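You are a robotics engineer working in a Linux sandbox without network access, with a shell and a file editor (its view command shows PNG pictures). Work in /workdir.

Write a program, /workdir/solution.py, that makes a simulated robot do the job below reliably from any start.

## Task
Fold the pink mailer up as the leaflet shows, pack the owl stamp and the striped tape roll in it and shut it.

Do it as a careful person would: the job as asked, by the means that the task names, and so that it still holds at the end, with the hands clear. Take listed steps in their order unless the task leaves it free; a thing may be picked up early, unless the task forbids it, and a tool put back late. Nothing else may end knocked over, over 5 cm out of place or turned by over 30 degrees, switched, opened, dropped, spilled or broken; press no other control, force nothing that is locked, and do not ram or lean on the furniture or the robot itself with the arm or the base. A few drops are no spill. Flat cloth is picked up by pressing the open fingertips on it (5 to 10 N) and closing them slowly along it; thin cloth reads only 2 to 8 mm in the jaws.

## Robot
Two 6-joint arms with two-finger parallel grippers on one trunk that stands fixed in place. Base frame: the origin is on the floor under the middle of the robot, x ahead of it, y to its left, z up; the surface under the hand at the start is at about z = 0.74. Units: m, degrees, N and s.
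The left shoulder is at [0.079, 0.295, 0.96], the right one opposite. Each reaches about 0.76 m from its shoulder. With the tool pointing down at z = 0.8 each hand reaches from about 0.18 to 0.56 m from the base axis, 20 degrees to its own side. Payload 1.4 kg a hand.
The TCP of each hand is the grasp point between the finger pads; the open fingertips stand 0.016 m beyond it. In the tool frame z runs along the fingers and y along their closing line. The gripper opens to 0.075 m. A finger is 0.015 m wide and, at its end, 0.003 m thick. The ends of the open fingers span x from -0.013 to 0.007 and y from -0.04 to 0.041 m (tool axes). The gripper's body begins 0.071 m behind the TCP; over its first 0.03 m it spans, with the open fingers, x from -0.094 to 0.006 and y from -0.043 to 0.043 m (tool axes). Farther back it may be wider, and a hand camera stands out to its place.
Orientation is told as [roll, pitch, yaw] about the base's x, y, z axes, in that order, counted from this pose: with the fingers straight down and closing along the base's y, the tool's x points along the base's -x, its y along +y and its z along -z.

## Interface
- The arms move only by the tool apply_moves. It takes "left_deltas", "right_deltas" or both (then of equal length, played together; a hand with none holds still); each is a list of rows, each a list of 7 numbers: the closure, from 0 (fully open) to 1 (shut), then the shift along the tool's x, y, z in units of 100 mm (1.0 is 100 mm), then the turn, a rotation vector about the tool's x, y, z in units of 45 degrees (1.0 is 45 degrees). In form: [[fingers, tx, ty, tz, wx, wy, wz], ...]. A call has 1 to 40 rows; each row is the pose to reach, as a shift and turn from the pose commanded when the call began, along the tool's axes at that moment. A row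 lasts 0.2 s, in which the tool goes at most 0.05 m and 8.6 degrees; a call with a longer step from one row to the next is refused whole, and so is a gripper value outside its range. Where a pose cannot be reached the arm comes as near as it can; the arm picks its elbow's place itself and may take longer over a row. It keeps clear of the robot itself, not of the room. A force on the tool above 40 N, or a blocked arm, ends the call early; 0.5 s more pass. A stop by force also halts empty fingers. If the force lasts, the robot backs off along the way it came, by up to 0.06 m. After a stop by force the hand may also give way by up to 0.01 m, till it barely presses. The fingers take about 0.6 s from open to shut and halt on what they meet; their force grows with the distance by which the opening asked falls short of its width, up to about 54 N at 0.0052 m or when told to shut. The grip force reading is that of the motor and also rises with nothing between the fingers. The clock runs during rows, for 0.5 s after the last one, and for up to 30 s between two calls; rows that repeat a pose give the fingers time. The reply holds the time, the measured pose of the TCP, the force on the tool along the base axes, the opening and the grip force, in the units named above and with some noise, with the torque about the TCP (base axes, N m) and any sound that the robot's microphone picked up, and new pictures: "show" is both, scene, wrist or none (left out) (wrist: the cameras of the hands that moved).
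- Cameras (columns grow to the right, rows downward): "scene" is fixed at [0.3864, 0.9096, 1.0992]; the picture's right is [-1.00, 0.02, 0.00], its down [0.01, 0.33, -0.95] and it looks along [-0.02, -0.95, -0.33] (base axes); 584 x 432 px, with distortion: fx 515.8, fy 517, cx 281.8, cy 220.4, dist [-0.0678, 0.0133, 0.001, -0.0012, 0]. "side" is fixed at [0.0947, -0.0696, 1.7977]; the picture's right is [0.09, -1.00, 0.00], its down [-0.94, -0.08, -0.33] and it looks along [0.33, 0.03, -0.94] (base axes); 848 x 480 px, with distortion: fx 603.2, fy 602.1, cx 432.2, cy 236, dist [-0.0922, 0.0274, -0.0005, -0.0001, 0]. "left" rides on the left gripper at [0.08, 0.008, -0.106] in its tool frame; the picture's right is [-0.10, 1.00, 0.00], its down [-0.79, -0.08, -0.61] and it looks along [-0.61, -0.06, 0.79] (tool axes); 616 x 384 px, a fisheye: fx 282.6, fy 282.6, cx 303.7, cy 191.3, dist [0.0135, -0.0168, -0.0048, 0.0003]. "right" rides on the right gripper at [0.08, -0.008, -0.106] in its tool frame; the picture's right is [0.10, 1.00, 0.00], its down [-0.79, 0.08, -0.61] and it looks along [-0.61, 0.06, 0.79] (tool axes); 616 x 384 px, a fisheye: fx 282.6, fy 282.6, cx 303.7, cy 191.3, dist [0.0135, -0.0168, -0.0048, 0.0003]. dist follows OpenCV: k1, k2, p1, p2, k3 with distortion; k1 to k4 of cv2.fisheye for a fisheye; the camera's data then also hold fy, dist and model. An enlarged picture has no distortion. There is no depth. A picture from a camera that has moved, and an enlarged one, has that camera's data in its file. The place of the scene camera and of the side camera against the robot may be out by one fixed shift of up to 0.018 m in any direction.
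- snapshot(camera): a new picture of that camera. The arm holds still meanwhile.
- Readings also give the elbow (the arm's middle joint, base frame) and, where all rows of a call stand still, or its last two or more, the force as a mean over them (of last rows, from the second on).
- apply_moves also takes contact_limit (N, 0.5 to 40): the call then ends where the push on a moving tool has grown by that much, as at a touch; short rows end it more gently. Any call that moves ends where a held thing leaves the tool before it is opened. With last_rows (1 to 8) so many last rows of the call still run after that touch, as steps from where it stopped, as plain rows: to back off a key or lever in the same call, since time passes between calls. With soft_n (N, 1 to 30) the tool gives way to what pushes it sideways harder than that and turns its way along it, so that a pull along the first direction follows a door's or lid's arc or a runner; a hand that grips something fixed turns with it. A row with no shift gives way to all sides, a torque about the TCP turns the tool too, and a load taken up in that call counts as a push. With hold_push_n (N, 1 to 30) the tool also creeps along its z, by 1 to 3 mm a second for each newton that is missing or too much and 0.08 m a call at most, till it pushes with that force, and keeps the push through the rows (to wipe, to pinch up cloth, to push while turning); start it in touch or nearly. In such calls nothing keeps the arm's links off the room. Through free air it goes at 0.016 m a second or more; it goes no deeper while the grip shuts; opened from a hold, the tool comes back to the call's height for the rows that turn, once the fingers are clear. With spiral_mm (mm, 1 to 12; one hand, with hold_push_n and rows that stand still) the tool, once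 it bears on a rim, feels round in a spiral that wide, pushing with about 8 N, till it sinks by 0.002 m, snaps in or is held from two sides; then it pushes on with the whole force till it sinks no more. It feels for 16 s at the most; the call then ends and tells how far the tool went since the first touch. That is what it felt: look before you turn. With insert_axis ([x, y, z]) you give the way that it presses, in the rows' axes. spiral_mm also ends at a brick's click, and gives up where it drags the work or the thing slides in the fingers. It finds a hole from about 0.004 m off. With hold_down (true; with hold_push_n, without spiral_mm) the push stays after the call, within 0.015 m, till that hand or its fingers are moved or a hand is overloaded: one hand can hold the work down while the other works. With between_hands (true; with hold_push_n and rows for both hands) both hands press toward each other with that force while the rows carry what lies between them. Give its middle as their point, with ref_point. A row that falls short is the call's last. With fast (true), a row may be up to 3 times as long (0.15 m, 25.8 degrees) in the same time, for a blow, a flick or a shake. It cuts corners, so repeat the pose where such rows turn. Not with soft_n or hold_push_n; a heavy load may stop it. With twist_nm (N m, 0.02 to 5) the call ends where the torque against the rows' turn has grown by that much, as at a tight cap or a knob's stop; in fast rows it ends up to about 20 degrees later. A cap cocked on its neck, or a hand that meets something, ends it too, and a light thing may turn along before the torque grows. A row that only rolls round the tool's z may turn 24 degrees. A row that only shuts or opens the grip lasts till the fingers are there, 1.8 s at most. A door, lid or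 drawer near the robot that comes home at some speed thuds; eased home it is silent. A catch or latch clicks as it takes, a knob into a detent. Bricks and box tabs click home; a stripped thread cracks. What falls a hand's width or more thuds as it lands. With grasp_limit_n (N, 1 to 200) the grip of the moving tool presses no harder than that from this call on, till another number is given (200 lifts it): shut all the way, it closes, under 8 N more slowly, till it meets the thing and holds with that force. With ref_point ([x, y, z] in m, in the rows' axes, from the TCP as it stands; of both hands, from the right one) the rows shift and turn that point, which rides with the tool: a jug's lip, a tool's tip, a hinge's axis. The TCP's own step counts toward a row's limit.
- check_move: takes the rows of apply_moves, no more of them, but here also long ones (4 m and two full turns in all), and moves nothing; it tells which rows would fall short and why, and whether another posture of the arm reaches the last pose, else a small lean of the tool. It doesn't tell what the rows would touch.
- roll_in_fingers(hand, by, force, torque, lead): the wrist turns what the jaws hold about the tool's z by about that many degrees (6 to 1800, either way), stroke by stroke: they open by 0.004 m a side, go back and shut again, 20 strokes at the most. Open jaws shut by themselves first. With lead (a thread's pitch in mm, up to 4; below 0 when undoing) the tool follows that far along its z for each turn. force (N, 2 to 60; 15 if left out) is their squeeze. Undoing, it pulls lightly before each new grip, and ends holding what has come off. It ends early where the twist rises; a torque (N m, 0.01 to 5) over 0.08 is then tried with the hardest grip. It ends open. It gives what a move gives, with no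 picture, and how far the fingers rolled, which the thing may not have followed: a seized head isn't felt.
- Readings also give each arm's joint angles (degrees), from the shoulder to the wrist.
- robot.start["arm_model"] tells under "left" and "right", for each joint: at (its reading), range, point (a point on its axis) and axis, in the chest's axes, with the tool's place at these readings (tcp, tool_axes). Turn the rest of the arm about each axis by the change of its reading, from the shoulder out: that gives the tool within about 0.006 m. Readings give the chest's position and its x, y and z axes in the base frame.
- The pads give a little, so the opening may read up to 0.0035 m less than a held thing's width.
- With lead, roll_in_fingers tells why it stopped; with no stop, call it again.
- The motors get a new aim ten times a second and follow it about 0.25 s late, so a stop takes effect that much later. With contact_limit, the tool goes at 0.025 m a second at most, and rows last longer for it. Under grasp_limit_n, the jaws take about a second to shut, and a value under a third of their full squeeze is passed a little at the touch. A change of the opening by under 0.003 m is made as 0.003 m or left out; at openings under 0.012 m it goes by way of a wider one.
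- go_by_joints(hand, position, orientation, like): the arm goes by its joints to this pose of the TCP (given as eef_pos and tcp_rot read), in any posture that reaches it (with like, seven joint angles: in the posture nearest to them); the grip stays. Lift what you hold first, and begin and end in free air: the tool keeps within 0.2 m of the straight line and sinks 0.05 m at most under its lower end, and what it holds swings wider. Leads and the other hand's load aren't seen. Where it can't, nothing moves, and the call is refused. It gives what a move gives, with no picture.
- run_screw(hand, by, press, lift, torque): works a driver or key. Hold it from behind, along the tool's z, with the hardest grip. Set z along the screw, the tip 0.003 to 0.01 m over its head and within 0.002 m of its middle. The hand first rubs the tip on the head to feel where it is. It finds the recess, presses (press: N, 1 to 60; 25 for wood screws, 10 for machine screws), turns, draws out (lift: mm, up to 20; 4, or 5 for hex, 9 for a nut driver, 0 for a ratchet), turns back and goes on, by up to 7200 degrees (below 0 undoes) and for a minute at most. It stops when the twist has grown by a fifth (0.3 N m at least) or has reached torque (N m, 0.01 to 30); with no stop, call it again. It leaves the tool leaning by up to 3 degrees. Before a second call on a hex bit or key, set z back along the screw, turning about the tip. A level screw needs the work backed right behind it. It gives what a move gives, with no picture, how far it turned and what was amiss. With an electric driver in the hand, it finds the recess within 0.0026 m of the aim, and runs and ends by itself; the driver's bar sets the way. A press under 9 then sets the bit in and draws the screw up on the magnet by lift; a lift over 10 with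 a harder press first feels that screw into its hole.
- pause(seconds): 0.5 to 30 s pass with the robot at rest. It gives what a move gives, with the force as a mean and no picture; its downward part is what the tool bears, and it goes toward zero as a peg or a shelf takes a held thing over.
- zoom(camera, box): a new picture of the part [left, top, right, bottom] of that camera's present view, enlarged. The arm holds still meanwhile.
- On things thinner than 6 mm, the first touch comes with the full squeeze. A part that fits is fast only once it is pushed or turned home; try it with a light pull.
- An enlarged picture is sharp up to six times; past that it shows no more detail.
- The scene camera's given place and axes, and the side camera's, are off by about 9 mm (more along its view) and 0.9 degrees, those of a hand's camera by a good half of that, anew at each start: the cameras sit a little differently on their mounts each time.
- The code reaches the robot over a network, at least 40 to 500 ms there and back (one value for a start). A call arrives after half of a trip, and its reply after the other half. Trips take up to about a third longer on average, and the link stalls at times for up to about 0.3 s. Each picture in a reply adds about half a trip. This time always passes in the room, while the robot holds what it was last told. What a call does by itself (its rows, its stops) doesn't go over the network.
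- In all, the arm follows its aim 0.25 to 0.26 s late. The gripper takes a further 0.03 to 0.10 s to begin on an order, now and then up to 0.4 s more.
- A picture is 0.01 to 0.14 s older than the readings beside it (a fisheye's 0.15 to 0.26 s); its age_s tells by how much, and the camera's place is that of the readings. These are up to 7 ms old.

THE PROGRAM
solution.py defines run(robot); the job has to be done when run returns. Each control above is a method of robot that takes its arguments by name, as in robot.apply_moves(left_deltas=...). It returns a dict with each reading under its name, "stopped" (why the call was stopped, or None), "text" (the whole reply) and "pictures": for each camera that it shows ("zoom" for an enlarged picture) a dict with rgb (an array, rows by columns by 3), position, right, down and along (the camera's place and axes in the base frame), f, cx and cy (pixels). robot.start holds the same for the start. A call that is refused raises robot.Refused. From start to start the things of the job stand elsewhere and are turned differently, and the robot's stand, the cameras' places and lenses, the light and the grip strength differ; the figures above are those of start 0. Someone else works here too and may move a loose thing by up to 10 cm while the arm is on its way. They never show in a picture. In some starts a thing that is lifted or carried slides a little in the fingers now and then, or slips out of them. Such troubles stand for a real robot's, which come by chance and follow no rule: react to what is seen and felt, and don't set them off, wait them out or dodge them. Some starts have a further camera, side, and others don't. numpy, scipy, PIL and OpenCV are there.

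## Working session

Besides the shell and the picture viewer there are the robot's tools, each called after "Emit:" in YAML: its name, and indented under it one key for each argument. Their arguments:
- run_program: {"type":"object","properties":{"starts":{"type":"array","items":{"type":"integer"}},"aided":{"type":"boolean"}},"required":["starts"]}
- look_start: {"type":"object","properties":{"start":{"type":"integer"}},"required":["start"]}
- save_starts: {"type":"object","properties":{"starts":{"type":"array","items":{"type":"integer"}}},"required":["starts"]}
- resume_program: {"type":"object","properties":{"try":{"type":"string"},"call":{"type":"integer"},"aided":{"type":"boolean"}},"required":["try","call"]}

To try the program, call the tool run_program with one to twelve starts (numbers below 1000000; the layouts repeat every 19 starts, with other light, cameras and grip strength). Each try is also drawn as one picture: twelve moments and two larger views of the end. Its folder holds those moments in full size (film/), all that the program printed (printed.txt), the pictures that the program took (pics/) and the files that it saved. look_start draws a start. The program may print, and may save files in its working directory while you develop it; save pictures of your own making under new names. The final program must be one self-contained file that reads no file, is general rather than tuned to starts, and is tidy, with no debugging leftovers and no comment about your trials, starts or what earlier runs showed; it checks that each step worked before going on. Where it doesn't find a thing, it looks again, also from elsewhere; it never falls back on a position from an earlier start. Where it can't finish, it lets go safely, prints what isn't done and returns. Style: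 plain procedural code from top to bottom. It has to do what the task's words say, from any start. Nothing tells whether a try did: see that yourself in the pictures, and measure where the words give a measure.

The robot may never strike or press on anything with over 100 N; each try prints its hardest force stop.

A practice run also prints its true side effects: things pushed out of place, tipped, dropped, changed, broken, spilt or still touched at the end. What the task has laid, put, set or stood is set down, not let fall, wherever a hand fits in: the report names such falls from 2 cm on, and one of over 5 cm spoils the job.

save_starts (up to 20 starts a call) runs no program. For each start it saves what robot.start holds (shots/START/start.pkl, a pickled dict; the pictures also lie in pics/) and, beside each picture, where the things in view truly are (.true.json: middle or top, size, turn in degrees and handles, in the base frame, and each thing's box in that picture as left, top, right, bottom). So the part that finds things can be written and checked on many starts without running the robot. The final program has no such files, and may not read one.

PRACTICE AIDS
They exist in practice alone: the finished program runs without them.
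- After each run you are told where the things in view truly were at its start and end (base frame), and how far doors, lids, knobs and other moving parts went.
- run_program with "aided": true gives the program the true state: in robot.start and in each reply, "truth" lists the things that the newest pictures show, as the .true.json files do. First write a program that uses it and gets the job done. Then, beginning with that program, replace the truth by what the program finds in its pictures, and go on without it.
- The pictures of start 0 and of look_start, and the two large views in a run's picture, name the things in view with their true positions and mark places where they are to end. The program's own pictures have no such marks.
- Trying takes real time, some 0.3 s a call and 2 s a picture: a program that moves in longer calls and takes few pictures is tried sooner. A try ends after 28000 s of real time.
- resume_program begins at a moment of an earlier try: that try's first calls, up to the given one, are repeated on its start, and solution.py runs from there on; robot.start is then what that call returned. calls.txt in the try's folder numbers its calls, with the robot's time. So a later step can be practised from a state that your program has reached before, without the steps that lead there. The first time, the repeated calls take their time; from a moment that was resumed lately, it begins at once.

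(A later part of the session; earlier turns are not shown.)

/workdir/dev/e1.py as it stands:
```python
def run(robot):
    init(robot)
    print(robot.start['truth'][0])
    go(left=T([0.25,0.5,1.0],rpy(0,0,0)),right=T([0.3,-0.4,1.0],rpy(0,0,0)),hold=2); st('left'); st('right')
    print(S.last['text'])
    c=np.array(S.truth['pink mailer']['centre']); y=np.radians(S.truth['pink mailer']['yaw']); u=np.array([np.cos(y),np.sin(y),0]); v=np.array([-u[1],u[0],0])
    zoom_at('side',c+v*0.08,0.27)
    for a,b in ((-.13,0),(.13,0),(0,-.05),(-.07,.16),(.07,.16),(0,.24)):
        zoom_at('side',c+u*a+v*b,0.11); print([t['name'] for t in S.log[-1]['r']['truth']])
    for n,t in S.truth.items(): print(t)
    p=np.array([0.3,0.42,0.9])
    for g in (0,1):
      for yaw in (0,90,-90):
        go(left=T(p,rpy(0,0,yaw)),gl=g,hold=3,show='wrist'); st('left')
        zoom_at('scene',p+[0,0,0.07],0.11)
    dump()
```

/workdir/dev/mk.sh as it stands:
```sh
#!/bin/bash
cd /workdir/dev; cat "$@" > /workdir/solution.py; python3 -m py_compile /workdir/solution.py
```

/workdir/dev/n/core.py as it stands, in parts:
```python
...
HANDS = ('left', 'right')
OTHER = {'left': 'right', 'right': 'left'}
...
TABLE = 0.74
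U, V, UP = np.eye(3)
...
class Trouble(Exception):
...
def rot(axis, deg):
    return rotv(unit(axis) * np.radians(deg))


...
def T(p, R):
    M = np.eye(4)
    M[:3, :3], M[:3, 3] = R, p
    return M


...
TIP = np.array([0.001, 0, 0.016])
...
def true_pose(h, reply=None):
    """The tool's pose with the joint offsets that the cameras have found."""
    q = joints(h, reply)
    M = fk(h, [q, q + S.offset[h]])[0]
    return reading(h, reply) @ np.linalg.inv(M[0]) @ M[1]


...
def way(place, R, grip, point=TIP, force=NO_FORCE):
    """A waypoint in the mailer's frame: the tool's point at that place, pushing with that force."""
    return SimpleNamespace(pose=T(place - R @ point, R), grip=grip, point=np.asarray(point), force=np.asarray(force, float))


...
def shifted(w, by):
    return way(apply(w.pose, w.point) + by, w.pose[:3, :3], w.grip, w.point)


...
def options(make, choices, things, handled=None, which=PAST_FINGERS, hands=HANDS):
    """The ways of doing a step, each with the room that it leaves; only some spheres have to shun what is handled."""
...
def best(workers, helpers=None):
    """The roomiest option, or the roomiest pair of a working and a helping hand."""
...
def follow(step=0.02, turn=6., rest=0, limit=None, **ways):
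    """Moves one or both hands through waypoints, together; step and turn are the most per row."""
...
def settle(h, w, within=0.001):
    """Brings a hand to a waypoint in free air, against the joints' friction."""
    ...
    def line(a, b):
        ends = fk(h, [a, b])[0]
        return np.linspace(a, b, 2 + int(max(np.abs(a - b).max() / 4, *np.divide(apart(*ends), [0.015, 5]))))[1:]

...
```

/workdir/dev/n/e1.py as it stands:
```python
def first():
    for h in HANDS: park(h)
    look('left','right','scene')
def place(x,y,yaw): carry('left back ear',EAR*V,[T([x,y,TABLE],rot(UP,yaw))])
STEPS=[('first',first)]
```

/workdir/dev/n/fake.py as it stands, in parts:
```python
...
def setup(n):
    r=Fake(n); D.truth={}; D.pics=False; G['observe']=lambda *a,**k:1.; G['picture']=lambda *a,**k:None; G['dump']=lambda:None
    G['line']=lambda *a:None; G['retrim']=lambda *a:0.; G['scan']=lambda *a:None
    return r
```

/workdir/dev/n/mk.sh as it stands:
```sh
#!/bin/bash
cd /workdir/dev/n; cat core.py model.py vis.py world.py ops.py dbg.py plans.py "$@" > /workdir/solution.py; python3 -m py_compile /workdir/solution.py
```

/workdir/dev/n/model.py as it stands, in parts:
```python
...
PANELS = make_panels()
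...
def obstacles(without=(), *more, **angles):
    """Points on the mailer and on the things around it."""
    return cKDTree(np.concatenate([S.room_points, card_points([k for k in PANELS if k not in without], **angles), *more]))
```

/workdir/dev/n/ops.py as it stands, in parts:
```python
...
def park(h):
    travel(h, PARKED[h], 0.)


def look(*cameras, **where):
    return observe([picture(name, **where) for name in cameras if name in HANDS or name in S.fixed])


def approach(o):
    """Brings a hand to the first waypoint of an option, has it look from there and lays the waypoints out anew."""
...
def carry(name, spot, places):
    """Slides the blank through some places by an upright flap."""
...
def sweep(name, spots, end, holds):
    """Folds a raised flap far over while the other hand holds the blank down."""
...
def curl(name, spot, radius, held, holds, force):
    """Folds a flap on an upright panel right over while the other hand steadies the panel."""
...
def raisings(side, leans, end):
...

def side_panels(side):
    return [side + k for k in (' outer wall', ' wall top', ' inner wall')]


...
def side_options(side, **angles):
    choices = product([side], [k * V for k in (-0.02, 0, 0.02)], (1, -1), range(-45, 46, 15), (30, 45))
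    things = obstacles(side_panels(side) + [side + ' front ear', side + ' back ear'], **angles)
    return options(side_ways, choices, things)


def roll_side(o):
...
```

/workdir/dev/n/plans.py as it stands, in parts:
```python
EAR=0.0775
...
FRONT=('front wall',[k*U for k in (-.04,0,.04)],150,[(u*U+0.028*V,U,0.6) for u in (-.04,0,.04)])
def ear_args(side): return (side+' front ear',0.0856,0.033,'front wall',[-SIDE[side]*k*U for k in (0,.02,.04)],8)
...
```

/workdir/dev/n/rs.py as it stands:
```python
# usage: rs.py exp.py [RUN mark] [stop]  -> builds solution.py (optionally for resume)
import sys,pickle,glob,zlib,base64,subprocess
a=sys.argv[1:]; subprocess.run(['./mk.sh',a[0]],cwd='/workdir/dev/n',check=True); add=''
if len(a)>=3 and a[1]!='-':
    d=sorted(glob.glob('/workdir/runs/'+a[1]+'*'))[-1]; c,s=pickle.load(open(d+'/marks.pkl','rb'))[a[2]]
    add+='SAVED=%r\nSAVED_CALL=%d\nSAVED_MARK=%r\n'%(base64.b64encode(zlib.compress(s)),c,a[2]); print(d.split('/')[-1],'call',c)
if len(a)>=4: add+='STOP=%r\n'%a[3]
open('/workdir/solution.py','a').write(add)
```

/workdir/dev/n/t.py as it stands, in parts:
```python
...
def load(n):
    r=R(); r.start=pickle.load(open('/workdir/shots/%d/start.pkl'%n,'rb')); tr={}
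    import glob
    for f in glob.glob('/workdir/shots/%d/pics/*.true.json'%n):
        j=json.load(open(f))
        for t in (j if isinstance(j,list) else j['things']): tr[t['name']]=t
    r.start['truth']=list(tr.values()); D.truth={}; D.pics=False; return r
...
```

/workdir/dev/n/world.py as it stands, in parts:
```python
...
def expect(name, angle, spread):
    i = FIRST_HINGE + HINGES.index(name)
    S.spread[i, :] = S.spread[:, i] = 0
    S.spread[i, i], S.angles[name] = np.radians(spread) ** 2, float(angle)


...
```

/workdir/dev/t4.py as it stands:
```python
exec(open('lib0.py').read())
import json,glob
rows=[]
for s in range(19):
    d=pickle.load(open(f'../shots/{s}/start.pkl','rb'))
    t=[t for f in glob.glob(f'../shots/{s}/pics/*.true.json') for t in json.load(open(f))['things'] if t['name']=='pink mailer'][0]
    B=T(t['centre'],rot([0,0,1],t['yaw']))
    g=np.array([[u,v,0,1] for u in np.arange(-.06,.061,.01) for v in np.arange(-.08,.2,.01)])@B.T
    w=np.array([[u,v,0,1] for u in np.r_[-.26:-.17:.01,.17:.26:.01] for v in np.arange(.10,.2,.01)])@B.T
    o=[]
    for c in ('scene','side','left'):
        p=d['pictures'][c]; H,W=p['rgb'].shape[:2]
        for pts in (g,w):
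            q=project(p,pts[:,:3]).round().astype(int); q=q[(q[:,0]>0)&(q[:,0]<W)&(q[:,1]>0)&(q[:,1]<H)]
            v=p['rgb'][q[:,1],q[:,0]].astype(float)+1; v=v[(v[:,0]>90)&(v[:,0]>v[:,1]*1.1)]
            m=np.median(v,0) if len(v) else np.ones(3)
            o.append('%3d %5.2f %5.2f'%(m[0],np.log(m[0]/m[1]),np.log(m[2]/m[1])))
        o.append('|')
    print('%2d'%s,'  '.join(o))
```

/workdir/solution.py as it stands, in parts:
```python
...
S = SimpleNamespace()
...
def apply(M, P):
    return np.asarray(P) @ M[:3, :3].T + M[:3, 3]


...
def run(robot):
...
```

```bash
cd /workdir/dev/n; ls /workdir/runs | tail -3; ./mk.sh e1.py; time python3 t4.py "[(.40,.10,-115),(.42,.10,-115),(.42,.12,-65),(.40,.12,-65),(.40,.08,-65)]"; sed -n 1,200p /workdir/runs/020*/solution.py >/dev/null; grep -n "STEPS" -A8 /workdir/runs/020*/solution.py | tail -22
```

```text
018_start6
019_start6
020_start6
               ffl fsw lea rea lr1 lr2 rs1 lr0 rr1 rr2 ls1 rr0 ls2 rs2 lwi rwi low tuk
0.40 0.10 -115  r28 l18 l29 r 7  --  --  --  -- r32 r21 l17  -- l17 r 6  --  -- l57 r32
0.42 0.10 -115  r28 l18 l29 r17  --  --  --  -- r24 r18 l17  -- l17 r14  --  -- l57 r 1
0.42 0.12  -65  l23 r11 l18 r26 l24 l21 r17  -- l16  --  --  -- l 4 r17  --  -- l57  --
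0.40 0.12  -65  l28 r11 l18 r26 l33 l21 r17  -- l16  --  --  --  -- r17  --  -- l57  --
0.40 0.08  -65  l28 r12 l18 r26 l33 l21 r17  -- l16  --  --  --  -- r17  --  -- l57  --
1001:    begin(robot); names=[k for k,_ in STEPS]
1002-    first=names.index(SAVED_MARK)+1 if 'SAVED' in globals() else 0
1003-    try:
1004:        for k,f in STEPS[first:]:
1005-            f(); mark(k)
1006-            if k==globals().get('STOP'): break
1007-    except Trouble as e: print('TROUBLE',e)
1008-    finally: dump()
1009-def go_line(o):
1010-    print('  go',o.hand,'room %.0f/%.0f'%(o.room*1000,S.room*1000),aims(o.hand,o.ways)[0][2].round(),o.again.func.__name__,*[a if isinstance(a,str) else np.round(a,3) for a in o.again.args if not isinstance(a,list)])
1011-
1012-
--
1018:STEPS=[('first',first),
1019- ('drag',lambda:place(.38,.14,-122)),
1020- ('f1',lambda:flip('front wall',[k*0.045*U for k in (-1,1)])),
1021- ('f2',lambda:flip('left back ear',[EAR*V])),
1022- ('f3',lambda:flip('right back ear',[EAR*V])),
1023- ('f4',lambda:flip('left inner wall',[k*0.028*V for k in (-1,1)],0.010)),
1024- ('f5',lambda:(flip('right inner wall',[k*0.028*V for k in (-1,1)],0.010),look('scene'))),
1025- ('s1',lambda:sweep('left back ear',[EAR*V],172,[(u*U+0.083*V,a,0.4) for u in (0.,0.03) for a in (U,V)],6)),
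1026- ('s2',lambda:sweep('right back ear',[EAR*V],172,[(-u*U+0.083*V,a,0.4) for u in (0.,0.03) for a in (U,V)],6)),
real	0m26.177s
user	0m26.107s
sys	0m0.125s
```

```bash
cd /workdir/runs/020*; ls; ls film; python3 /workdir/dev/mont.py 2 800 "$(ls v*scene*.jpg | tail -1)" "$(ls v*left*.jpg | tail -1)" ; cat /workdir/dev/mont.py
```

```text
calls.txt
film
film.png
log.pkl
marks.pkl
pics
printed.txt
solution.py
v000_left.jpg
v000_right.jpg
v000_scene.jpg
v000_side.jpg
v005_left.jpg
v005_right.jpg
v005_scene.jpg
v007_left.jpg
v015_left.jpg
v015_scene.jpg
v018_right.jpg
v029_left.jpg
v041_left.jpg
v052_left.jpg
v062_left.jpg
v073_scene.jpg
v076_right.jpg
v081_left.jpg
v095_left.jpg
v095_scene.jpg
v098_left.jpg
v103_right.jpg
v116_right.jpg
v116_scene.jpg
v119_right.jpg
v124_left.jpg
v134_left.jpg
v134_scene.jpg
00_0s.png
01_21s.png
02_51s.png
03_70s.png
04_86s.png
05_104s.png
06_133s.png
07_163s.png
08_199s.png
09_240s.png
10_300s.png
11_337s.png
import cv2,numpy as np,sys,glob
def mont(files,out,cols=3,w=640):
    ims=[]
    for f in files:
        im=cv2.imread(f) if isinstance(f,str) else f
        im=cv2.resize(im,(w,int(w*im.shape[0]/im.shape[1])),interpolation=cv2.INTER_AREA if im.shape[1]>w else cv2.INTER_CUBIC).copy()
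        if isinstance(f,str): cv2.putText(im,f.split('/')[-1][:-4],(4,16),0,0.5,(0,255,255),1)
        ims.append(im)
    rows=[]
    for i in range(0,len(ims),cols):
        r=ims[i:i+cols]; H=max(x.shape[0] for x in r)
        r=[np.pad(x,((0,H-x.shape[0]),(0,0),(0,0))) for x in r]
        r+=[np.zeros_like(r[0])]*(cols-len(r)); rows.append(np.hstack(r))
    cv2.imwrite(out,np.vstack(rows))
if __name__=='__main__':
    fs=[]
    for a in sys.argv[3:]: fs+=sorted(glob.glob(a))
    mont(fs,'/workdir/m.png',int(sys.argv[1]),int(sys.argv[2]))
```

View /workdir/m.png

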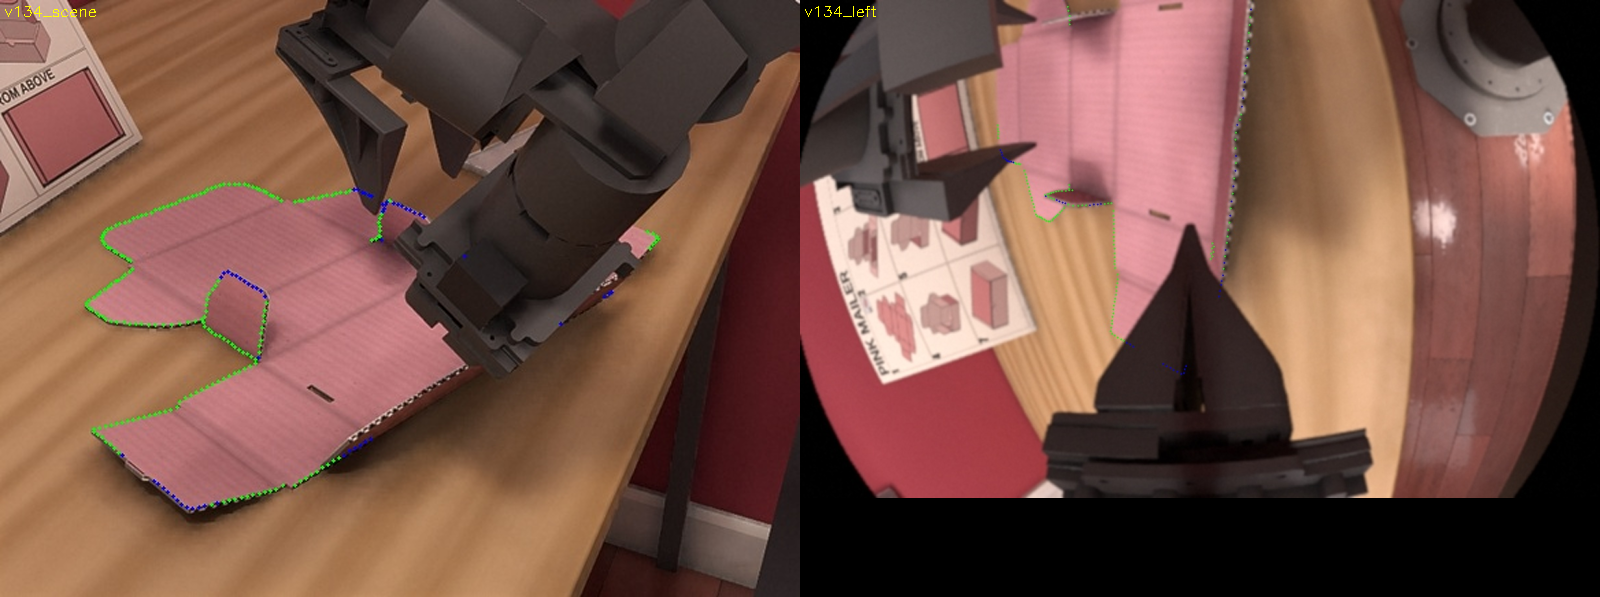

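View /workdir/start0/pics/000_side.png

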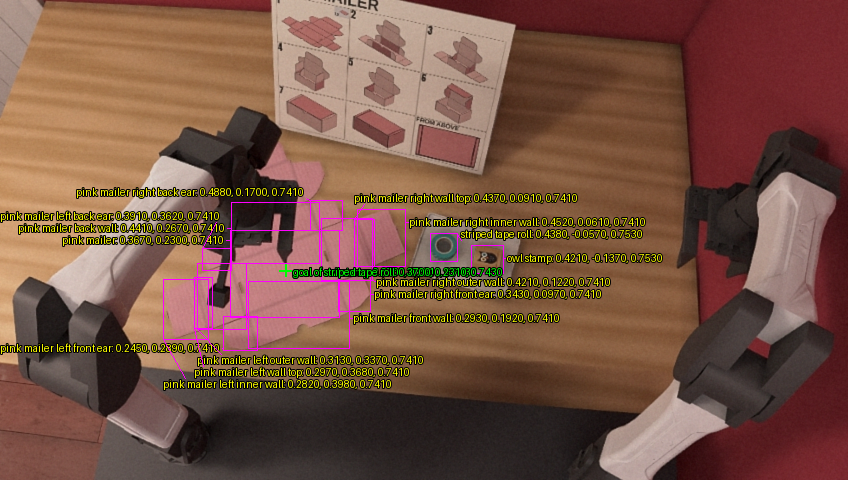

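```bash
cd /workdir/dev/n; cat > e1.py <<'EOF'
def first():
    for h in HANDS: park(h)
    look('left','right','scene')
def place(x,y,yaw,name='left back ear',spot=EAR*V): carry(name,spot,[T([x,y,TABLE],rot(UP,yaw))])
STEPS=[('first',first),('s2',None),
 ('place',lambda:place(.42,.10,-115)),
 ('fsw',lambda:sweep(*FRONT)),
 ('lea',lambda:curl(*ear_args('left'))),
 ('rea',lambda:curl(*ear_args('right'))),
]
EOF
python3 rs.py e1.py 020 s2
```

```text
020_start6 call 116
```

Emit:
resume_program:
  try: "020_start6"
  call: 116
  aided: true

```text
start 6: the program crashed; ended at 289 s after 0 calls; force stops 0; side effects: none; picture: runs/021_start6/film.png
truly, at the start (base frame, m): pink mailer middle [0.419, 0.116, 0.741], turned -105.0 degrees; owl stamp middle [0.41, -0.171, 0.753], turned 165.0 degrees; pink mailer inside top [0.423, 0.115, 0.743], turned -105.0 degrees; striped tape roll middle [0.383, -0.249, 0.753], turned -20.0 degrees; order tray middle [0.397, -0.209, 0.744], turned 160.0 degrees; pink mailer right inner wall middle [0.371, -0.067, 0.741], turned to -0.0 degrees (shut 90.0, open 0.0); pink mailer right wall top middle [0.38, -0.034, 0.741], turned to -0.0 degrees (shut 90.0, open 0.0); pink mailer front wall middle [0.339, 0.137, 0.741], turned to 0.0 degrees (shut 90.0, open 0.0); pink mailer right outer wall middle [0.388, 0.0, 0.741], turned to -0.0 degrees (shut 90.0, open 0.0); pink mailer right front ear middle [0.313, 0.032, 0.741], turned to -0.0 degrees (shut 90.0, open 0.0); pink mailer left front ear middle [0.367, 0.24, 0.741], turned to -0.0 degrees (shut 90.0, open 0.0); pink mailer right back ear middle [0.471, -0.009, 0.741], turned to 0.0 degrees (shut 90.0, open 0.0); pink mailer left outer wall middle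 [0.449, 0.232, 0.741], turned to -0.0 degrees (shut 90.0, open 0.0); pink mailer right lid wing middle [0.552, -0.023, 0.741], turned to 0.0 degrees (shut 90.0, open 0.0); pink mailer left wall top middle [0.458, 0.266, 0.741], turned to -0.0 degrees (shut 90.0, open 0.0); pink mailer back wall middle [0.499, 0.095, 0.741], turned to -0.0 degrees (shut 90.0, open 0.0)
truly, at the end (base frame, m): pink mailer middle [0.403, 0.13, 0.742], turned -108.0 degrees; owl stamp middle [0.41, -0.171, 0.753], turned 165.0 degrees; pink mailer inside top [0.407, 0.128, 0.743], turned -108.0 degrees; striped tape roll middle [0.383, -0.249, 0.753], turned -20.0 degrees; pink mailer left back ear middle [0.506, 0.18, 0.764], turned to 101.1 degrees (shut 90.0, open 0.0); pink mailer right back ear middle [0.455, 0.028, 0.764], turned to 102.4 degrees (shut 90.0, open 0.0); pink mailer back wall middle [0.482, 0.103, 0.741], turned to 0.0 degrees (shut 90.0, open 0.0); pink mailer right outer wall middle [0.365, 0.016, 0.742], turned to 0.1 degrees (shut 90.0, open 0.0); pink mailer right wall top middle [0.354, -0.017, 0.742], turned to -0.6 degrees (shut 90.0, open 0.0); pink mailer lid middle [0.559, 0.078, 0.742], turned to 0.1 degrees (shut 90.0, open 0.0); pink mailer right inner wall middle [0.344, -0.048, 0.75], turned to 16.7 degrees (shut 90.0, open 0.0); pink mailer right lid wing middle [0.527, -0.017, 0.742], turned to 0.2 degrees (shut 90.0, open 0.0); pink mailer left lid wing middle [0.591, 0.172, 0.742], turned to 0.2 degrees (shut 90.0, open 0.0); pink mailer left outer wall middle [0.441, 0.244, 0.742], turned to 0.0 degrees (shut 90.0, open 0.0); pink mailer left wall top middle [0.452, 0.277, 0.742], turned to 0.5 degrees (shut 90.0, open 0.0); pink mailer right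 front ear middle [0.293, 0.053, 0.749], turned to 0.0 degrees (shut 90.0, open 0.0)
truly, parts that move: pink mailer right inner wall turns from 90 (shut) to 0 (open) degrees: -0 at the start, -0 to 42.9 on the way, 16.7 at the end; pink mailer right wall top turns from 90 (shut) to 0 (open) degrees: -0 at the start, -0.6 to 2.2 on the way, -0.6 at the end; pink mailer front wall turns from 90 (shut) to 0 (open) degrees: 0 at the start, 0 to 14.1 on the way, 14.1 at the end; pink mailer right outer wall turns from 90 (shut) to 0 (open) degrees: -0 at the start, -0.2 to 0.2 on the way, 0.1 at the end; pink mailer right front ear turns from 90 (shut) to 0 (open) degrees: -0 at the start, -0 to -0 on the way, 0 at the end; pink mailer left front ear turns from 90 (shut) to 0 (open) degrees: -0 at the start, -0 to -0 on the way, 0 at the end; pink mailer right back ear turns from 90 (shut) to 0 (open) degrees: 0 at the start, 0 to 172 on the way, 102.4 at the end; pink mailer left outer wall turns from 90 (shut) to 0 (open) degrees: -0 at the start, -0.2 to 0.2 on the way, 0 at the end
Traceback (most recent call last):
  File "solution.py", line 1173, in run
    f(); mark(k)
    ~^^
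  File "solution.py", line 1192, in <lambda>
    ('place',lambda:place(.42,.10,-115)),
                    ~~~~~^^^^^^^^^^^^^^
  File "solution.py", line 1190, in place
    def place(x,y,yaw,name='left back ear',spot=EAR*V): carry(name,spot,[T([x,y,TABLE],rot(UP,yaw))])
                                                        ~~~~~^^^^^^^^^^^^^^^^^^^^^^^^^^^^^^^^^^^^^^^^
  File "solution.py", line 848, in carry
    o = best(options(carry_ways, product([name], [spot], (1, -1), range(-30, 31, 15), [path]), obstacles(PANELS)))
                                                                                               ~~~~~~~~~^^^^^^^^
  File "solution.py", line 467, in obstacles
    return cKDTree(np.concatenate([S.room_points, card_points([k for k in PANELS if k not in without], **angles), *more]))
                                                  ~~~~~~~~~~~^^^^^^^^^^^^^^^^^^^^^^^^^^^^^^^^^^^^^^^^^^^^^^^^^^^
  File "solution.py", line 457, in card_points
    return np.concatenate([apply(frames[k], PANELS[k].dots) for k in names])
           ~~~~~~~~~~~~~~^^^^^^^^^^^^^^^^^^^^^^^^^^^^^^^^^^^^^^^^^^^^^^^^^^^
ValueError: need at least one array to concatenate
```

```bash
cd /workdir/dev/n; python3 - <<'EOF'
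s=open('model.py').read()
s=s.replace("return np.concatenate([apply(frames[k], PANELS[k].dots) for k in names])","return np.concatenate([np.zeros((0, 3))] + [apply(frames[k], PANELS[k].dots) for k in names])")
open('model.py','w').write(s)
s=open('rs.py').read()
s=s.replace("add+='SAVED=%r\\nSAVED_CALL","open('/tmp/resume_from','w').write(d); add+='SAVED=%r\\nSAVED_CALL")
open('rs.py','w').write(s)
EOF
cat > dry.py <<'EOF'
# dry run of the built solution.py (resume or start N) on a perfect robot
exec(open('/workdir/dev/n/fake.py').read())
import os; os.chdir('/tmp')
r=setup(int(sys.argv[1]) if len(sys.argv)>1 else 6)
if 'SAVED' in G:
    log=pickle.load(open(open('/tmp/resume_from').read()+'/log.pkl','rb')); c=G['SAVED_CALL']
    r.start=log[c]['r']; r.r={k:v for k,v in r.start.items() if k not in('pictures','truth')}; r.r['text']=''; r.r['stopped']=None
f0=G['flip']
def flip(name,*a,**k): f0(name,*a,**k); S.angles[name]=16
G['tang']=lambda:S.angles
G['line']=lambda t,*a:print(t,'t%.0f'%S.last['time_s']) if 'MARK' in t else None
tb=G['tbox']; G['tbox']=lambda:S.box if S.box[2,3] else tb()
G.update(flip=flip); G['run'](r)
EOF
python3 rs.py e1.py 020 s2; python3 dry.py
```

```text
020_start6 call 116
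  go left room 60/60 [20 50 80 35 101 -2] carry_ways left back ear [0 0.078 0] -1 15Traceback (most recent call last):
  File "/workdir/dev/n/dry.py", line 13, in <module>
    G.update(flip=flip); G['run'](r)
                         ~~~~~~~~^^^
  File "<string>", line 1173, in run
  File "<string>", line 1192, in <lambda>
  File "<string>", line 1190, in place
  File "<string>", line 849, in carry
  File "<string>", line 769, in approach
  File "<string>", line 232, in balls_now
  File "<string>", line 131, in joints
AttributeError: 'types.SimpleNamespace' object has no attribute 'last'
```

```bash
cd /workdir/dev/n; cat > rs.py <<'EOF'
# usage: rs.py exp.py [RUN mark] [stop]  -> builds solution.py (optionally for resume)
import sys,pickle,glob,zlib,base64,subprocess
a=sys.argv[1:]; subprocess.run(['./mk.sh',a[0]],cwd='/workdir/dev/n',check=True); add=''
if len(a)>=3 and a[1]!='-':
    d=sorted(glob.glob('/workdir/runs/'+a[1]+'*'))[-1]; c,s=pickle.load(open(d+'/marks.pkl','rb'))[a[2]]
    log=pickle.load(open(d+'/log.pkl','rb')); st=pickle.loads(s)
    last=[log[k]['r'] for k in sorted(log) if k<=c and 'left_eef_pos' in log[k]['r']]
    if last: st['last']={k:v for k,v in last[-1].items() if k not in('pictures','truth')}
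    open('/tmp/resume_from','w').write(d)
    add+='SAVED=%r\nSAVED_CALL=%d\nSAVED_MARK=%r\n'%(base64.b64encode(zlib.compress(pickle.dumps(st))),c,a[2]); print(d.split('/')[-1],'call',c)
if len(a)>=4: add+='STOP=%r\n'%a[3]
open('/workdir/solution.py','a').write(add)
EOF
sed -i "s/r.start=log\[c\]\['r'\]; r.r={k:v for k,v in r.start.items() if k not in('pictures','truth')};/r.start=log[c]['r']; r.r=dict(pickle.loads(G['zlib'].decompress(G['base64'].b64decode(G['SAVED'])))['last']);/" dry.py
python3 rs.py e1.py 020 s2; python3 dry.py
```

```text
020_start6 call 116
  go left room 60/60 [20 50 80 35 101 -2] carry_ways left back ear [0 0.078 0] -1 15
  box by hand [0.42 0.1] -115.0
== MARK place cpu1 t300
  go right room 17/17 [45 63 59 52 109 69] press_ways [0.04 0.028 0] [1 0 0] 0.6 1 20 17
  go left room 22/17 [-1 28 156 -31 64 75] sweep_ways front wall [-0.04 -0 -0] 35 -15 90 150
== MARK fsw cpu2 t351
  go right room 29/29 [55 38 100 10 93 -13] clamp_ways front wall [0.04 0 0] -1 30 8
  go left room 29/29 [-11 42 106 44 61 49] curl_ways left front ear 0.086 0.033 -1 30
== MARK lea cpu2 t396
  go left room 26/12 [14 26 118 33 59 -103] clamp_ways front wall [-0.04 -0 -0] 1 -30 8
  go right room 12/12 [58 24 139 -29 92 -11] curl_ways right front ear 0.086 0.033 1 45
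== MARK rea cpu3 t445
```

Emit:
resume_program:
  try: "020_start6"
  call: 116
  aided: true

```text
start 6: the program ran to its end; ended at 480 s after 110 calls; force stops 0; side effects: none; picture: runs/022_start6/film.png
truly, at the start (base frame, m): pink mailer middle [0.419, 0.116, 0.741], turned -105.0 degrees; owl stamp middle [0.41, -0.171, 0.753], turned 165.0 degrees; pink mailer inside top [0.423, 0.115, 0.743], turned -105.0 degrees; striped tape roll middle [0.383, -0.249, 0.753], turned -20.0 degrees; order tray middle [0.397, -0.209, 0.744], turned 160.0 degrees; pink mailer right inner wall middle [0.371, -0.067, 0.741], turned to -0.0 degrees (shut 90.0, open 0.0); pink mailer right wall top middle [0.38, -0.034, 0.741], turned to -0.0 degrees (shut 90.0, open 0.0); pink mailer front wall middle [0.339, 0.137, 0.741], turned to 0.0 degrees (shut 90.0, open 0.0); pink mailer right outer wall middle [0.388, 0.0, 0.741], turned to -0.0 degrees (shut 90.0, open 0.0); pink mailer right front ear middle [0.313, 0.032, 0.741], turned to -0.0 degrees (shut 90.0, open 0.0); pink mailer left front ear middle [0.367, 0.24, 0.741], turned to -0.0 degrees (shut 90.0, open 0.0); pink mailer right back ear middle [0.471, -0.009, 0.741], turned to 0.0 degrees (shut 90.0, open 0.0); pink mailer left outer wall middle [0.449, 0.232, 0.741], turned to -0.0 degrees (shut 90.0, open 0.0); pink mailer right lid wing middle [0.552, -0.023, 0.741], turned to 0.0 degrees (shut 90.0, open 0.0); pink mailer left wall top middle [0.458, 0.266, 0.741], turned to -0.0 degrees (shut 90.0, open 0.0); pink mailer back wall middle [0.499, 0.095, 0.741], turned to -0.0 degrees (shut 90.0, open 0.0)
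truly, at the end (base frame, m): pink mailer middle [0.419, 0.106, 0.742], turned -114.0 degrees; owl stamp middle [0.41, -0.171, 0.753], turned 165.0 degrees; pink mailer inside top [0.422, 0.105, 0.743], turned -114.0 degrees; striped tape roll middle [0.383, -0.249, 0.753], turned -20.0 degrees; pink mailer front wall middle [0.365, 0.13, 0.772], turned to 77.0 degrees (shut 90.0, open 0.0); pink mailer left front ear middle [0.42, 0.198, 0.776], turned to 92.3 degrees (shut 90.0, open 0.0); pink mailer right front ear middle [0.352, 0.045, 0.776], turned to 94.6 degrees (shut 90.0, open 0.0); pink mailer right inner wall middle [0.343, -0.065, 0.75], turned to 16.7 degrees (shut 90.0, open 0.0); pink mailer right wall top middle [0.356, -0.035, 0.742], turned to -0.5 degrees (shut 90.0, open 0.0); pink mailer right outer wall middle [0.37, -0.004, 0.742], turned to 0.1 degrees (shut 90.0, open 0.0); pink mailer left outer wall middle [0.467, 0.216, 0.742], turned to 0.2 degrees (shut 90.0, open 0.0); pink mailer left wall top middle [0.482, 0.248, 0.742], turned to 0.4 degrees (shut 90.0, open 0.0); pink mailer left back ear middle [0.526, 0.147, 0.764], turned to 101.0 degrees (shut 90.0, open 0.0); pink mailer left inner wall middle [0.495, 0.277, 0.751], turned to 16.7 degrees (shut 90.0, open 0.0); pink mailer right back ear middle [0.461, 0.0, 0.764], turned to 102.2 degrees (shut 90.0, open 0.0); pink mailer back wall middle [0.495, 0.072, 0.742], turned to -0.0 degrees (shut 90.0, open 0.0)
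truly, parts that move: pink mailer right inner wall turns from 90 (shut) to 0 (open) degrees: -0 at the start, -0 to 16.7 on the way, 16.7 at the end; pink mailer right wall top turns from 90 (shut) to 0 (open) degrees: -0 at the start, -0.6 to -0 on the way, -0.5 at the end; pink mailer front wall turns from 90 (shut) to 0 (open) degrees: 0 at the start, 0 to 141.6 on the way, 77 at the end; pink mailer right outer wall turns from 90 (shut) to 0 (open) degrees: -0 at the start, -0 to 0.3 on the way, 0.1 at the end; pink mailer right front ear turns from 90 (shut) to 0 (open) degrees: -0 at the start, -13.2 to 172 on the way, 94.6 at the end; pink mailer left front ear turns from 90 (shut) to 0 (open) degrees: -0 at the start, -13.2 to 172 on the way, 92.3 at the end; pink mailer right back ear turns from 90 (shut) to 0 (open) degrees: 0 at the start, 0 to 102.4 on the way, 102.2 at the end; pink mailer left outer wall turns from 90 (shut) to 0 (open) degrees: -0 at the start, -0 to 0.2 on the way, 0.2 at the end
fw=77.2 lfe=92.3 lbe=101.1 liw=16.7 rfe=-3.9 rbe=102.2 riw=16.7
208 t [118 -63 34] t452 r[114.7 -63.8 32.9] F[1.3 -0.5 1.8] o51.1 box 415,106,-115,0 fw=77.2 lfe=92.3 lbe=101.1 liw=16.7 rfe=-1.1 rbe=102.2 riw=16.7
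209 t [118 -56 35] t454 r[112.9 -58 38.3] F[1.6 0.4 1.5] o50.8 box 415,106,-115,0 fw=77.2 lfe=92.3 lbe=101.1 liw=16.7 rfe=6.9 rbe=102.2 riw=16.7
210 t [116 -50 37] t455 r[113.1 -52.5 38.8] F[1.8 1 1.5] o50.8 box 416,106,-114,0 fw=77.4 lfe=92.3 lbe=101.1 liw=16.7 rfe=12.2 rbe=102.2 riw=16.7
211 t [114 -44 38] t456 r[112.3 -45 40.1] F[0.5 1.5 0.2] o50.8 box 418,106,-114,0 fw=77.4 lfe=92.3 lbe=101.1 liw=16.7 rfe=19.2 rbe=102.2 riw=16.7
212 t [110 -38 40] t457 r[109.7 -38.4 41.3] F[-1.3 2.1 -1.5] o50.8 box 418,106,-114,0 fw=77.4 lfe=92.3 lbe=101.1 liw=16.7 rfe=31.3 rbe=102.2 riw=16.7
213 t [105 -34 41] t458 r[105.7 -33.1 42.1] F[-3.1 2.4 -3.2] o50.8 box 419,106,-113,0 fw=77.4 lfe=92.3 lbe=101.1 liw=16.7 rfe=44.5 rbe=102.2 riw=16.7
214 t [99 -30 42] t460 r[100.3 -28.8 39.4] F[-2 1.3 -1] o50.8 box 419,106,-114,0 fw=77.4 lfe=92.3 lbe=101.1 liw=16.7 rfe=58.6 rbe=102.2 riw=16.7
215 t [92 -28 42] t461 r[92.9 -26.8 42] F[-2.8 0.9 -1.6] o51.1 box 419,106,-114,0 fw=77.4 lfe=92.3 lbe=101.1 liw=16.7 rfe=74.5 rbe=102.2 riw=16.7
216 t [85 -27 42] t462 r[82.6 -25.7 45.5] F[-3 0.3 -2] o51.1 box 419,106,-114,0 fw=77.4 lfe=92.3 lbe=101 liw=16.7 rfe=95.6 rbe=102.2 riw=16.7
217 t [78 -28 42] t464 r[74.3 -26.1 46.3] F[-2.4 0 -1.8] o37.0 box 419,106,-114,0 fw=77.3 lfe=92.3 lbe=101 liw=16.7 rfe=111.5 rbe=102.2 riw=16.7
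218 t [72 -30 42] t465 r[68.2 -26.5 45.5] F[-2.1 -0.2 -1.6] o34.0 box 419,106,-114,0 fw=77.3 lfe=92.3 lbe=101 liw=16.7 rfe=121.7 rbe=102.2 riw=16.7
219 t [66 -33 41] t466 r[62.7 -32.3 44.7] F[-2.2 -0.1 -2.3] o28.3 box 419,106,-114,0 fw=77.3 lfe=92.3 lbe=101 liw=16.7 rfe=136.3 rbe=102.2 riw=16.7
220 t [61 -38 40] t468 r[59.9 -36 42] F[-2.3 0 -2.9] o24.2 box 419,106,-114,0 fw=77.2 lfe=92.3 lbe=101 liw=16.7 rfe=145.2 rbe=102.2 riw=16.7
221 t [55 -46 38] t469 r[56.5 -43.4 37] F[-1.5 -0.3 -2.4] o15.4 box 419,106,-114,0 fw=77.2 lfe=92.3 lbe=101 liw=16.7 rfe=161.9 rbe=102.2 riw=16.7
222 pinched t471 r[55.9 -52.3 34] F[-1.2 -0.5 -3.3] o6.4 l[-40.3 -56.2 40.3] F[0.4 0.9 -8] o2.5 box 419,106,-114,0 fw=77 lfe=92.3 lbe=101 liw=16.7 rfe=172 rbe=102.2 riw=16.7
226 see right,scene 0.79  t479 box 419,106,-114,0 fw=77 lfe=92.3 lbe=101 liw=16.7 rfe=94.6 rbe=102.2 riw=16.7
226 == MARK rea cpu4 t479 box 419,106,-114,0 fw=77 lfe=92.3 lbe=101 liw=16.7 rfe=94.6 rbe=102.2 riw=16.7
```

```bash
cd /workdir; grep -v "^[0-9]* t " runs/022*/printed.txt | cut -c1-190; echo; grep "^1[3-6][0-9] t " runs/022*/printed.txt | cut -c1-110 | head -24; cat runs/022*/calls.txt | sed -n '115,119p' | cut -c1-150
```

```text
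  go left room 60/60 [20 50 80 35 101 -2] carry_ways left back ear [0 0.078 0] -1 15
118 see left 0.92  t293 box 403,130,-108,0 fw=14.1 lbe=101.1 liw=16.8 rbe=102.4 riw=16.7
125 carried t304 l[-54.6 99.3 24.8] F[0.7 0 -0.7] o2.1 box 412,110,-114,0 fw=14.1 lbe=102.4 liw=16.8 rbe=102.4 riw=16.7
  box by hand [0.421 0.102] -115.0
128 see left,scene 0.86  t306 box 412,110,-114,0 fw=14.1 lbe=101.3 liw=16.8 rbe=102.4 riw=16.7
128 == MARK place cpu1 t306 box 412,110,-114,0 fw=14.1 lbe=101.3 liw=16.8 rbe=102.4 riw=16.7
  go right room 18/18 [45 64 56 53 109 69] press_ways [0.04 0.028 0] [1 0 0] 0.6 1 20 17
131 see right 0.78  t317 box 412,110,-114,0 fw=14 lbe=101.3 liw=16.8 rbe=102.4 riw=16.7
134 hold t325 r[42.6 26 0.2] F[0.6 0.5 -17.2] o29.9 box 412,110,-114,0 fw=14 lbe=101.2 liw=16.8 rbe=102.4 riw=16.7
  go left room 22/18 [-2 28 156 -31 64 74] sweep_ways front wall [-0.04 -0 -0] 35 -15 90 150
136 see left 0.76  t330 box 412,110,-114,0 fw=14 lbe=101.2 liw=16.8 rbe=102.3 riw=16.7
159 back t365 l[-44 -98.7 104.4] F[-0.9 -1.6 2] o0.0 box 414,108,-114,0 fw=78.4 lfe=-4 lbe=101.1 liw=16.8 rfe=-4 rbe=102.3 riw=16.7
162 see left,scene 0.78  t368 box 414,108,-114,0 fw=78.4 lfe=-4 lbe=101.1 liw=16.8 rfe=-4 rbe=102.3 riw=16.7
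162 == MARK fsw cpu2 t368 box 414,108,-114,0 fw=78.4 lfe=-4 lbe=101.1 liw=16.8 rfe=-4 rbe=102.3 riw=16.7
  go right room 29/29 [57 39 100 10 95 -13] clamp_ways front wall [0.04 0 0] -1 30 8
165 see right 0.65  t380 box 414,108,-114,0 fw=78.4 lfe=-4 lbe=101.1 liw=16.8 rfe=-4 rbe=102.3 riw=16.7
169 hold t389 r[41 -58.4 40.8] F[-0.9 1.9 -9.2] o2.5 box 414,108,-114,0 fw=78.1 lfe=-4 lbe=101.1 liw=16.8 rfe=-4 rbe=102.3 riw=16.7
171 see right,scene 0.78  t389 box 414,108,-114,0 fw=78.1 lfe=-4 lbe=101.1 liw=16.8 rfe=-4 rbe=102.3 riw=16.7
  go left room 30/29 [-12 42 108 41 60 47] curl_ways left front ear 0.086 0.033 -1 30
173 see left 0.93  t395 box 414,108,-114,0 fw=78.1 lfe=-4 lbe=101.1 liw=16.7 rfe=-4 rbe=102.3 riw=16.7
190 pinched t417 l[-56.5 -49.3 36.3] F[0.1 -1.1 -0.2] o5.5 r[41 -55.4 41.3] F[-0.8 1.5 -9] o2.5 box 417,104,-116,0 fw=77.9 lfe=172 lbe=101.1 liw=16.7 rfe=-4 rbe=102.3 riw=16.7
194 see left,scene 0.48  t425 box 417,104,-116,0 fw=77.9 lfe=92.3 lbe=101.1 liw=16.7 rfe=-3.9 rbe=102.3 riw=16.7
194 == MARK lea cpu3 t425 box 417,104,-116,0 fw=77.9 lfe=92.3 lbe=101.1 liw=16.7 rfe=-3.9 rbe=102.3 riw=16.7
  go left room 11/11 [7 29 119 26 72 71] clamp_ways front wall [-0.04 -0 -0] -1 -15 8
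197 see left 0.72  t434 box 417,104,-116,0 fw=77.9 lfe=92.3 lbe=101.1 liw=16.7 rfe=-3.9 rbe=102.3 riw=16.7
200 hold t440 l[-40.7 -59.1 38.8] F[0.5 1.3 -8.6] o2.5 box 414,106,-115,0 fw=77.1 lfe=92.3 lbe=101.1 liw=16.7 rfe=-3.9 rbe=102.2 riw=16.7
202 see left,scene 0.69  t440 box 414,106,-115,0 fw=77.1 lfe=92.3 lbe=101.1 liw=16.7 rfe=-3.9 rbe=102.2 riw=16.7
  go right room 11/11 [60 26 138 -30 94 -12] curl_ways right front ear 0.086 0.033 1 45
204 see right 0.77  t447 box 415,106,-115,0 fw=77.2 lfe=92.3 lbe=101.1 liw=16.7 rfe=-3.9 rbe=102.2 riw=16.7
222 pinched t471 r[55.9 -52.3 34] F[-1.2 -0.5 -3.3] o6.4 l[-40.3 -56.2 40.3] F[0.4 0.9 -8] o2.5 box 419,106,-114,0 fw=77 lfe=92.3 lbe=101 liw=16.7 rfe=172 rbe=102.2 riw=16.7
226 see right,scene 0.79  t479 box 419,106,-114,0 fw=77 lfe=92.3 lbe=101 liw=16.7 rfe=94.6 rbe=102.2 riw=16.7
226 == MARK rea cpu4 t479 box 419,106,-114,0 fw=77 lfe=92.3 lbe=101 liw=16.7 rfe=94.6 rbe=102.2 riw=16.7

140 t [-40 -113 14] t336 l[-41.3 -112.6 17.4] F[1.5 2.3 -3] o0.0 box 412,110,-114,0 fw=13.9 lbe=101.2 liw=16.8
141 t [-40 -111 22] t337 l[-40.7 -113.1 20.3] F[1.2 2.8 -1.4] o0.0 box 412,110,-114,0 fw=13.8 lbe=101.2 liw=16
142 t [-40 -108 30] t339 l[-40.9 -110.9 25.6] F[0.6 2.5 0.8] o0.0 box 412,110,-114,0 fw=19.1 lbe=101.2 liw=16.
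143 t [-40 -103 37] t340 l[-40.7 -107.4 33.6] F[1.5 4.4 0.1] o0.0 box 412,110,-114,0 fw=26.9 lbe=101.2 liw=16.
144 t [-40 -98 44] t342 l[-40.6 -104.2 38.9] F[2.1 5.6 -0.1] o0.0 box 412,110,-114,0 fw=32.2 lbe=101.2 liw=16.
145 t [-40 -92 49] t343 l[-40.5 -96.9 46] F[2.7 7 -0.7] o0.0 box 413,108,-114,0 fw=40.2 lbe=101.2 liw=16.8 rbe
146 t [-40 -85 54] t344 l[-39.2 -76.3 61.1] F[0.9 3.6 1.5] o0.0 box 413,108,-114,0 fw=63.9 lbe=101.2 liw=16.8 
147 t [-40 -73 46] t346 l[-37.2 -64.6 53.8] F[-0.2 3.1 2.2] o0.0 box 414,108,-114,0 fw=71 lbe=101.2 liw=16.8 r
148 t [-40 -67 49] t347 l[-38.4 -61 54.5] F[-0.6 2.7 1.5] o0.0 box 414,108,-114,0 fw=74.8 lbe=101.2 liw=16.8 r
149 t [-40 -60 50] t348 l[-40.2 -56.7 55.1] F[0.1 4.5 -0.9] o0.0 box 414,108,-114,0 fw=79.5 lbe=101.2 liw=16.8
150 t [-40 -54 51] t349 l[-42.3 -48.5 55.3] F[0.2 4.1 -1.5] o0.0 box 414,108,-114,0 fw=88 lbe=101.2 liw=16.8 r
151 t [-40 -47 51] t350 l[-44.4 -41.5 54.6] F[0.9 4.2 -2.4] o0.0 box 414,108,-114,0 fw=95.7 lbe=101.2 liw=16.8
152 t [-40 -41 50] t352 l[-43.1 -39.2 49.6] F[1.2 4.1 -2.5] o0.0 box 414,108,-114,0 fw=99.1 lbe=101.2 liw=16.8
153 t [-40 -34 48] t353 l[-40.8 -37.2 44.6] F[1 3.6 -2.2] o0.0 box 414,108,-114,0 fw=102.6 lbe=101.2 liw=16.8 
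154 t [-40 -28 45] t354 l[-40.8 -31.6 42] F[1.3 4 -2.9] o0.0 box 414,108,-114,0 fw=110.9 lbe=101.2 liw=16.8 rb
155 t [-40 -23 42] t355 l[-40.9 -25.8 38.9] F[1.4 3.8 -3.5] o0.0 box 414,108,-114,0 fw=120.3 lbe=101.1 liw=16.
156 t [-40 -18 38] t356 l[-40.9 -19.5 34.3] F[1.1 2.7 -3] o0.0 box 414,108,-114,0 fw=131.3 lbe=101.1 liw=16.8 
157 t [-40 -13 33] t357 l[-40.8 -17.8 31.4] F[2.5 4.5 -6] o0.0 box 414,108,-114,0 fw=136.2 lfe=-2.7 lbe=101.1 
158 t [-40 -9 28] t358 l[-40.1 -16.5 27.4] F[4.4 7.5 -10.5] o0.0 box 414,108,-114,0 fw=141.6 lfe=-13.2 lbe=101
115 288.6 s snapshot
116 289.0 s zoom
117 292.8 s apply_moves
118 293.0 s snapshot
119 294.4 s apply_moves
```

View /workdir/runs/022_start6/film.png

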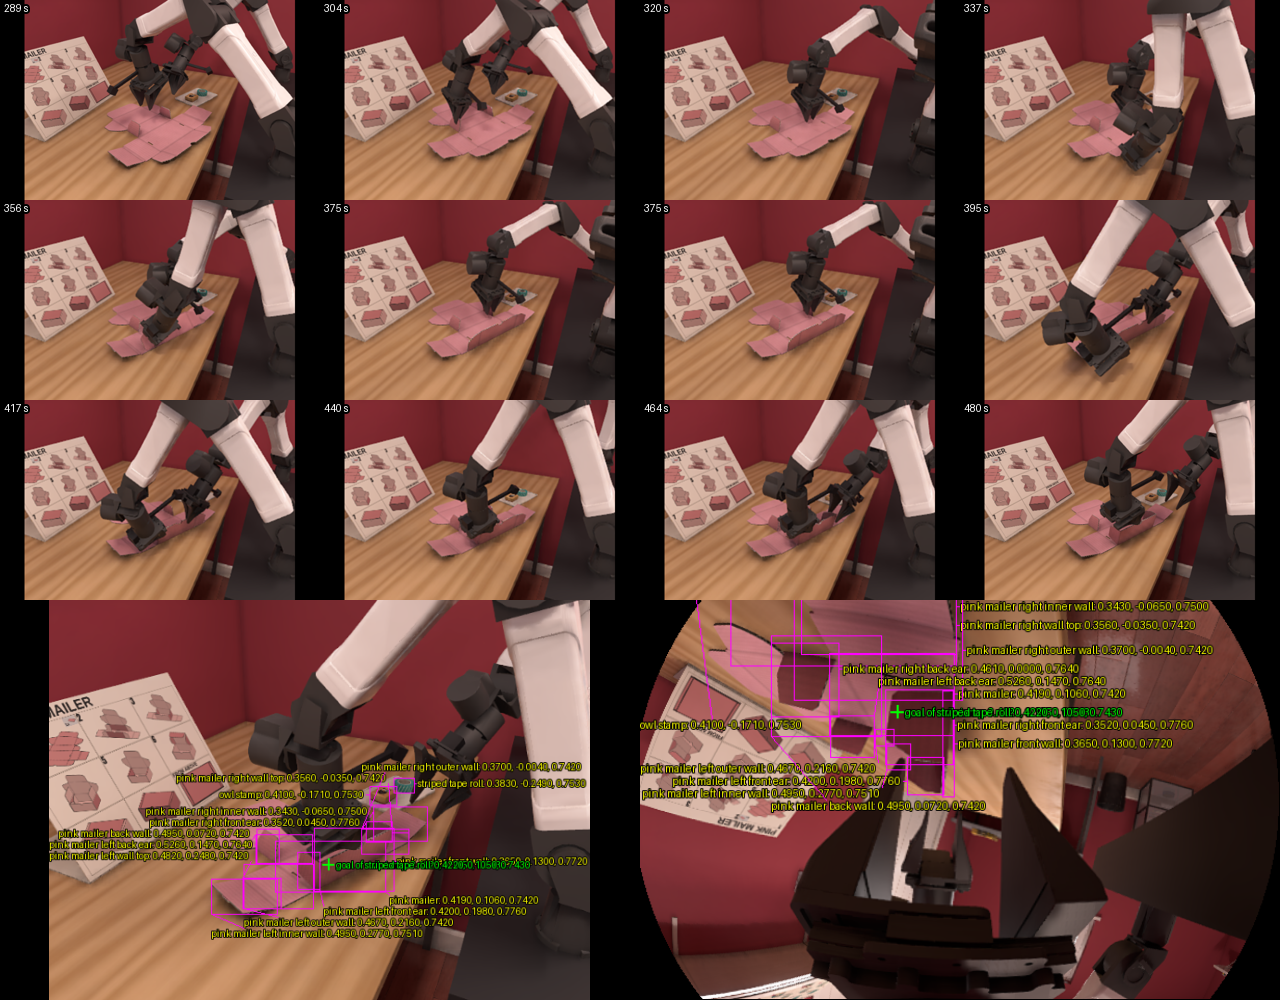

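```bash
cd /workdir/dev/n
python3 - <<'EOF'
s=open('ops.py').read()
s=s.replace('''def side_panels(side):''','''def raise_wall(o, end):
    approach(o)
    h, ways = o.hand, o.ways
    settle(h, ways[1], 0.002)
    follow(0.005, rest=1, **{h: ways[2:4]})
    line('clamped', h, TIP)  #D
    for w in ways[4:]:  #D
        follow(0.008, 3, **{h: w})  #D
        line('r %s' % np.round(apply(w.pose, TIP) * 1000), h, TIP)  #D
    expect('back wall', end, 4)


def free_ear(h):
    """Opens a hand where it stands and draws it back along its fingers."""
    S.trim[h] *= 0
    here = np.linalg.inv(S.box) @ true_pose(h)
    free = way(apply(here, TIP), here[:3, :3], S.grip[h])
    follow(0.005, **{h: free})
    free.grip = 0.5
    follow(0.008, **{h: [free, free, shifted(free, -0.035 * here[:3, 2]), shifted(free, -0.05 * here[:3, 2] + 0.01 * UP)]})
    S.holding[h] = None


def side_panels(side):''')
open('ops.py','w').write(s)
EOF
cat > e1.py <<'EOF'
def first():
    for h in HANDS: park(h)
    look('left','right','scene')
def place(x,y,yaw,name='left back ear',spot=EAR*V): carry(name,spot,[T([x,y,TABLE],rot(UP,yaw))])
def r1(side):
    o=best(raisings(side,(5,20,35),60)); raise_wall(o,60); h=o.hand
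    follow(0.008,3,**{h:o.ways[-2:7:-1]}); line('down',h,TIP); free_ear(h); expect('back wall',29,5); look(h,'scene')
def r2(side):
    R=raisings(side,(44,50,56),87); a=S.angles['back wall']; S.angles['back wall']=87
    w,o=best(side_options(OTHER[side]),R); S.angles['back wall']=a
    raise_wall(o,87); S.holding[o.hand]=True; look(o.hand,'scene'); S.next=(w.hand,w.again.args)
def s1():
    h,args=S.next; o=options(side_ways,[args],obstacles(PANELS),hands=[h])[0]; roll_side(o); look(h,'scene')
STEPS=[('first',first),('s2',None),
 ('place',lambda:place(.42,.10,-115)),
 ('fsw',lambda:sweep(*FRONT)),
 ('lea',lambda:curl(*ear_args('left'))),
 ('rea',lambda:curl(*ear_args('right'))),
 ('r1',lambda:r1('right')),
 ('r2',lambda:r2('right')),
 ('sd1',s1),
]
EOF
python3 rs.py e1.py 022 rea; python3 dry.py
```

```text
022_start6 call 226
  go right room 23/23 [27 57 69 46 77 53] raise_ways right 5 76 60
== MARK r1 cpu1 t510
  go right room 15/15 [27 68 47 67 71 44] raise_ways right 44 76 87
== MARK r2 cpu2 t526
  go left room 28/15 [-15 52 90 30 49 -28] side_ways left [-0 -0.02 -0] -1 -30 30
== MARK sd1 cpu2 t560
```

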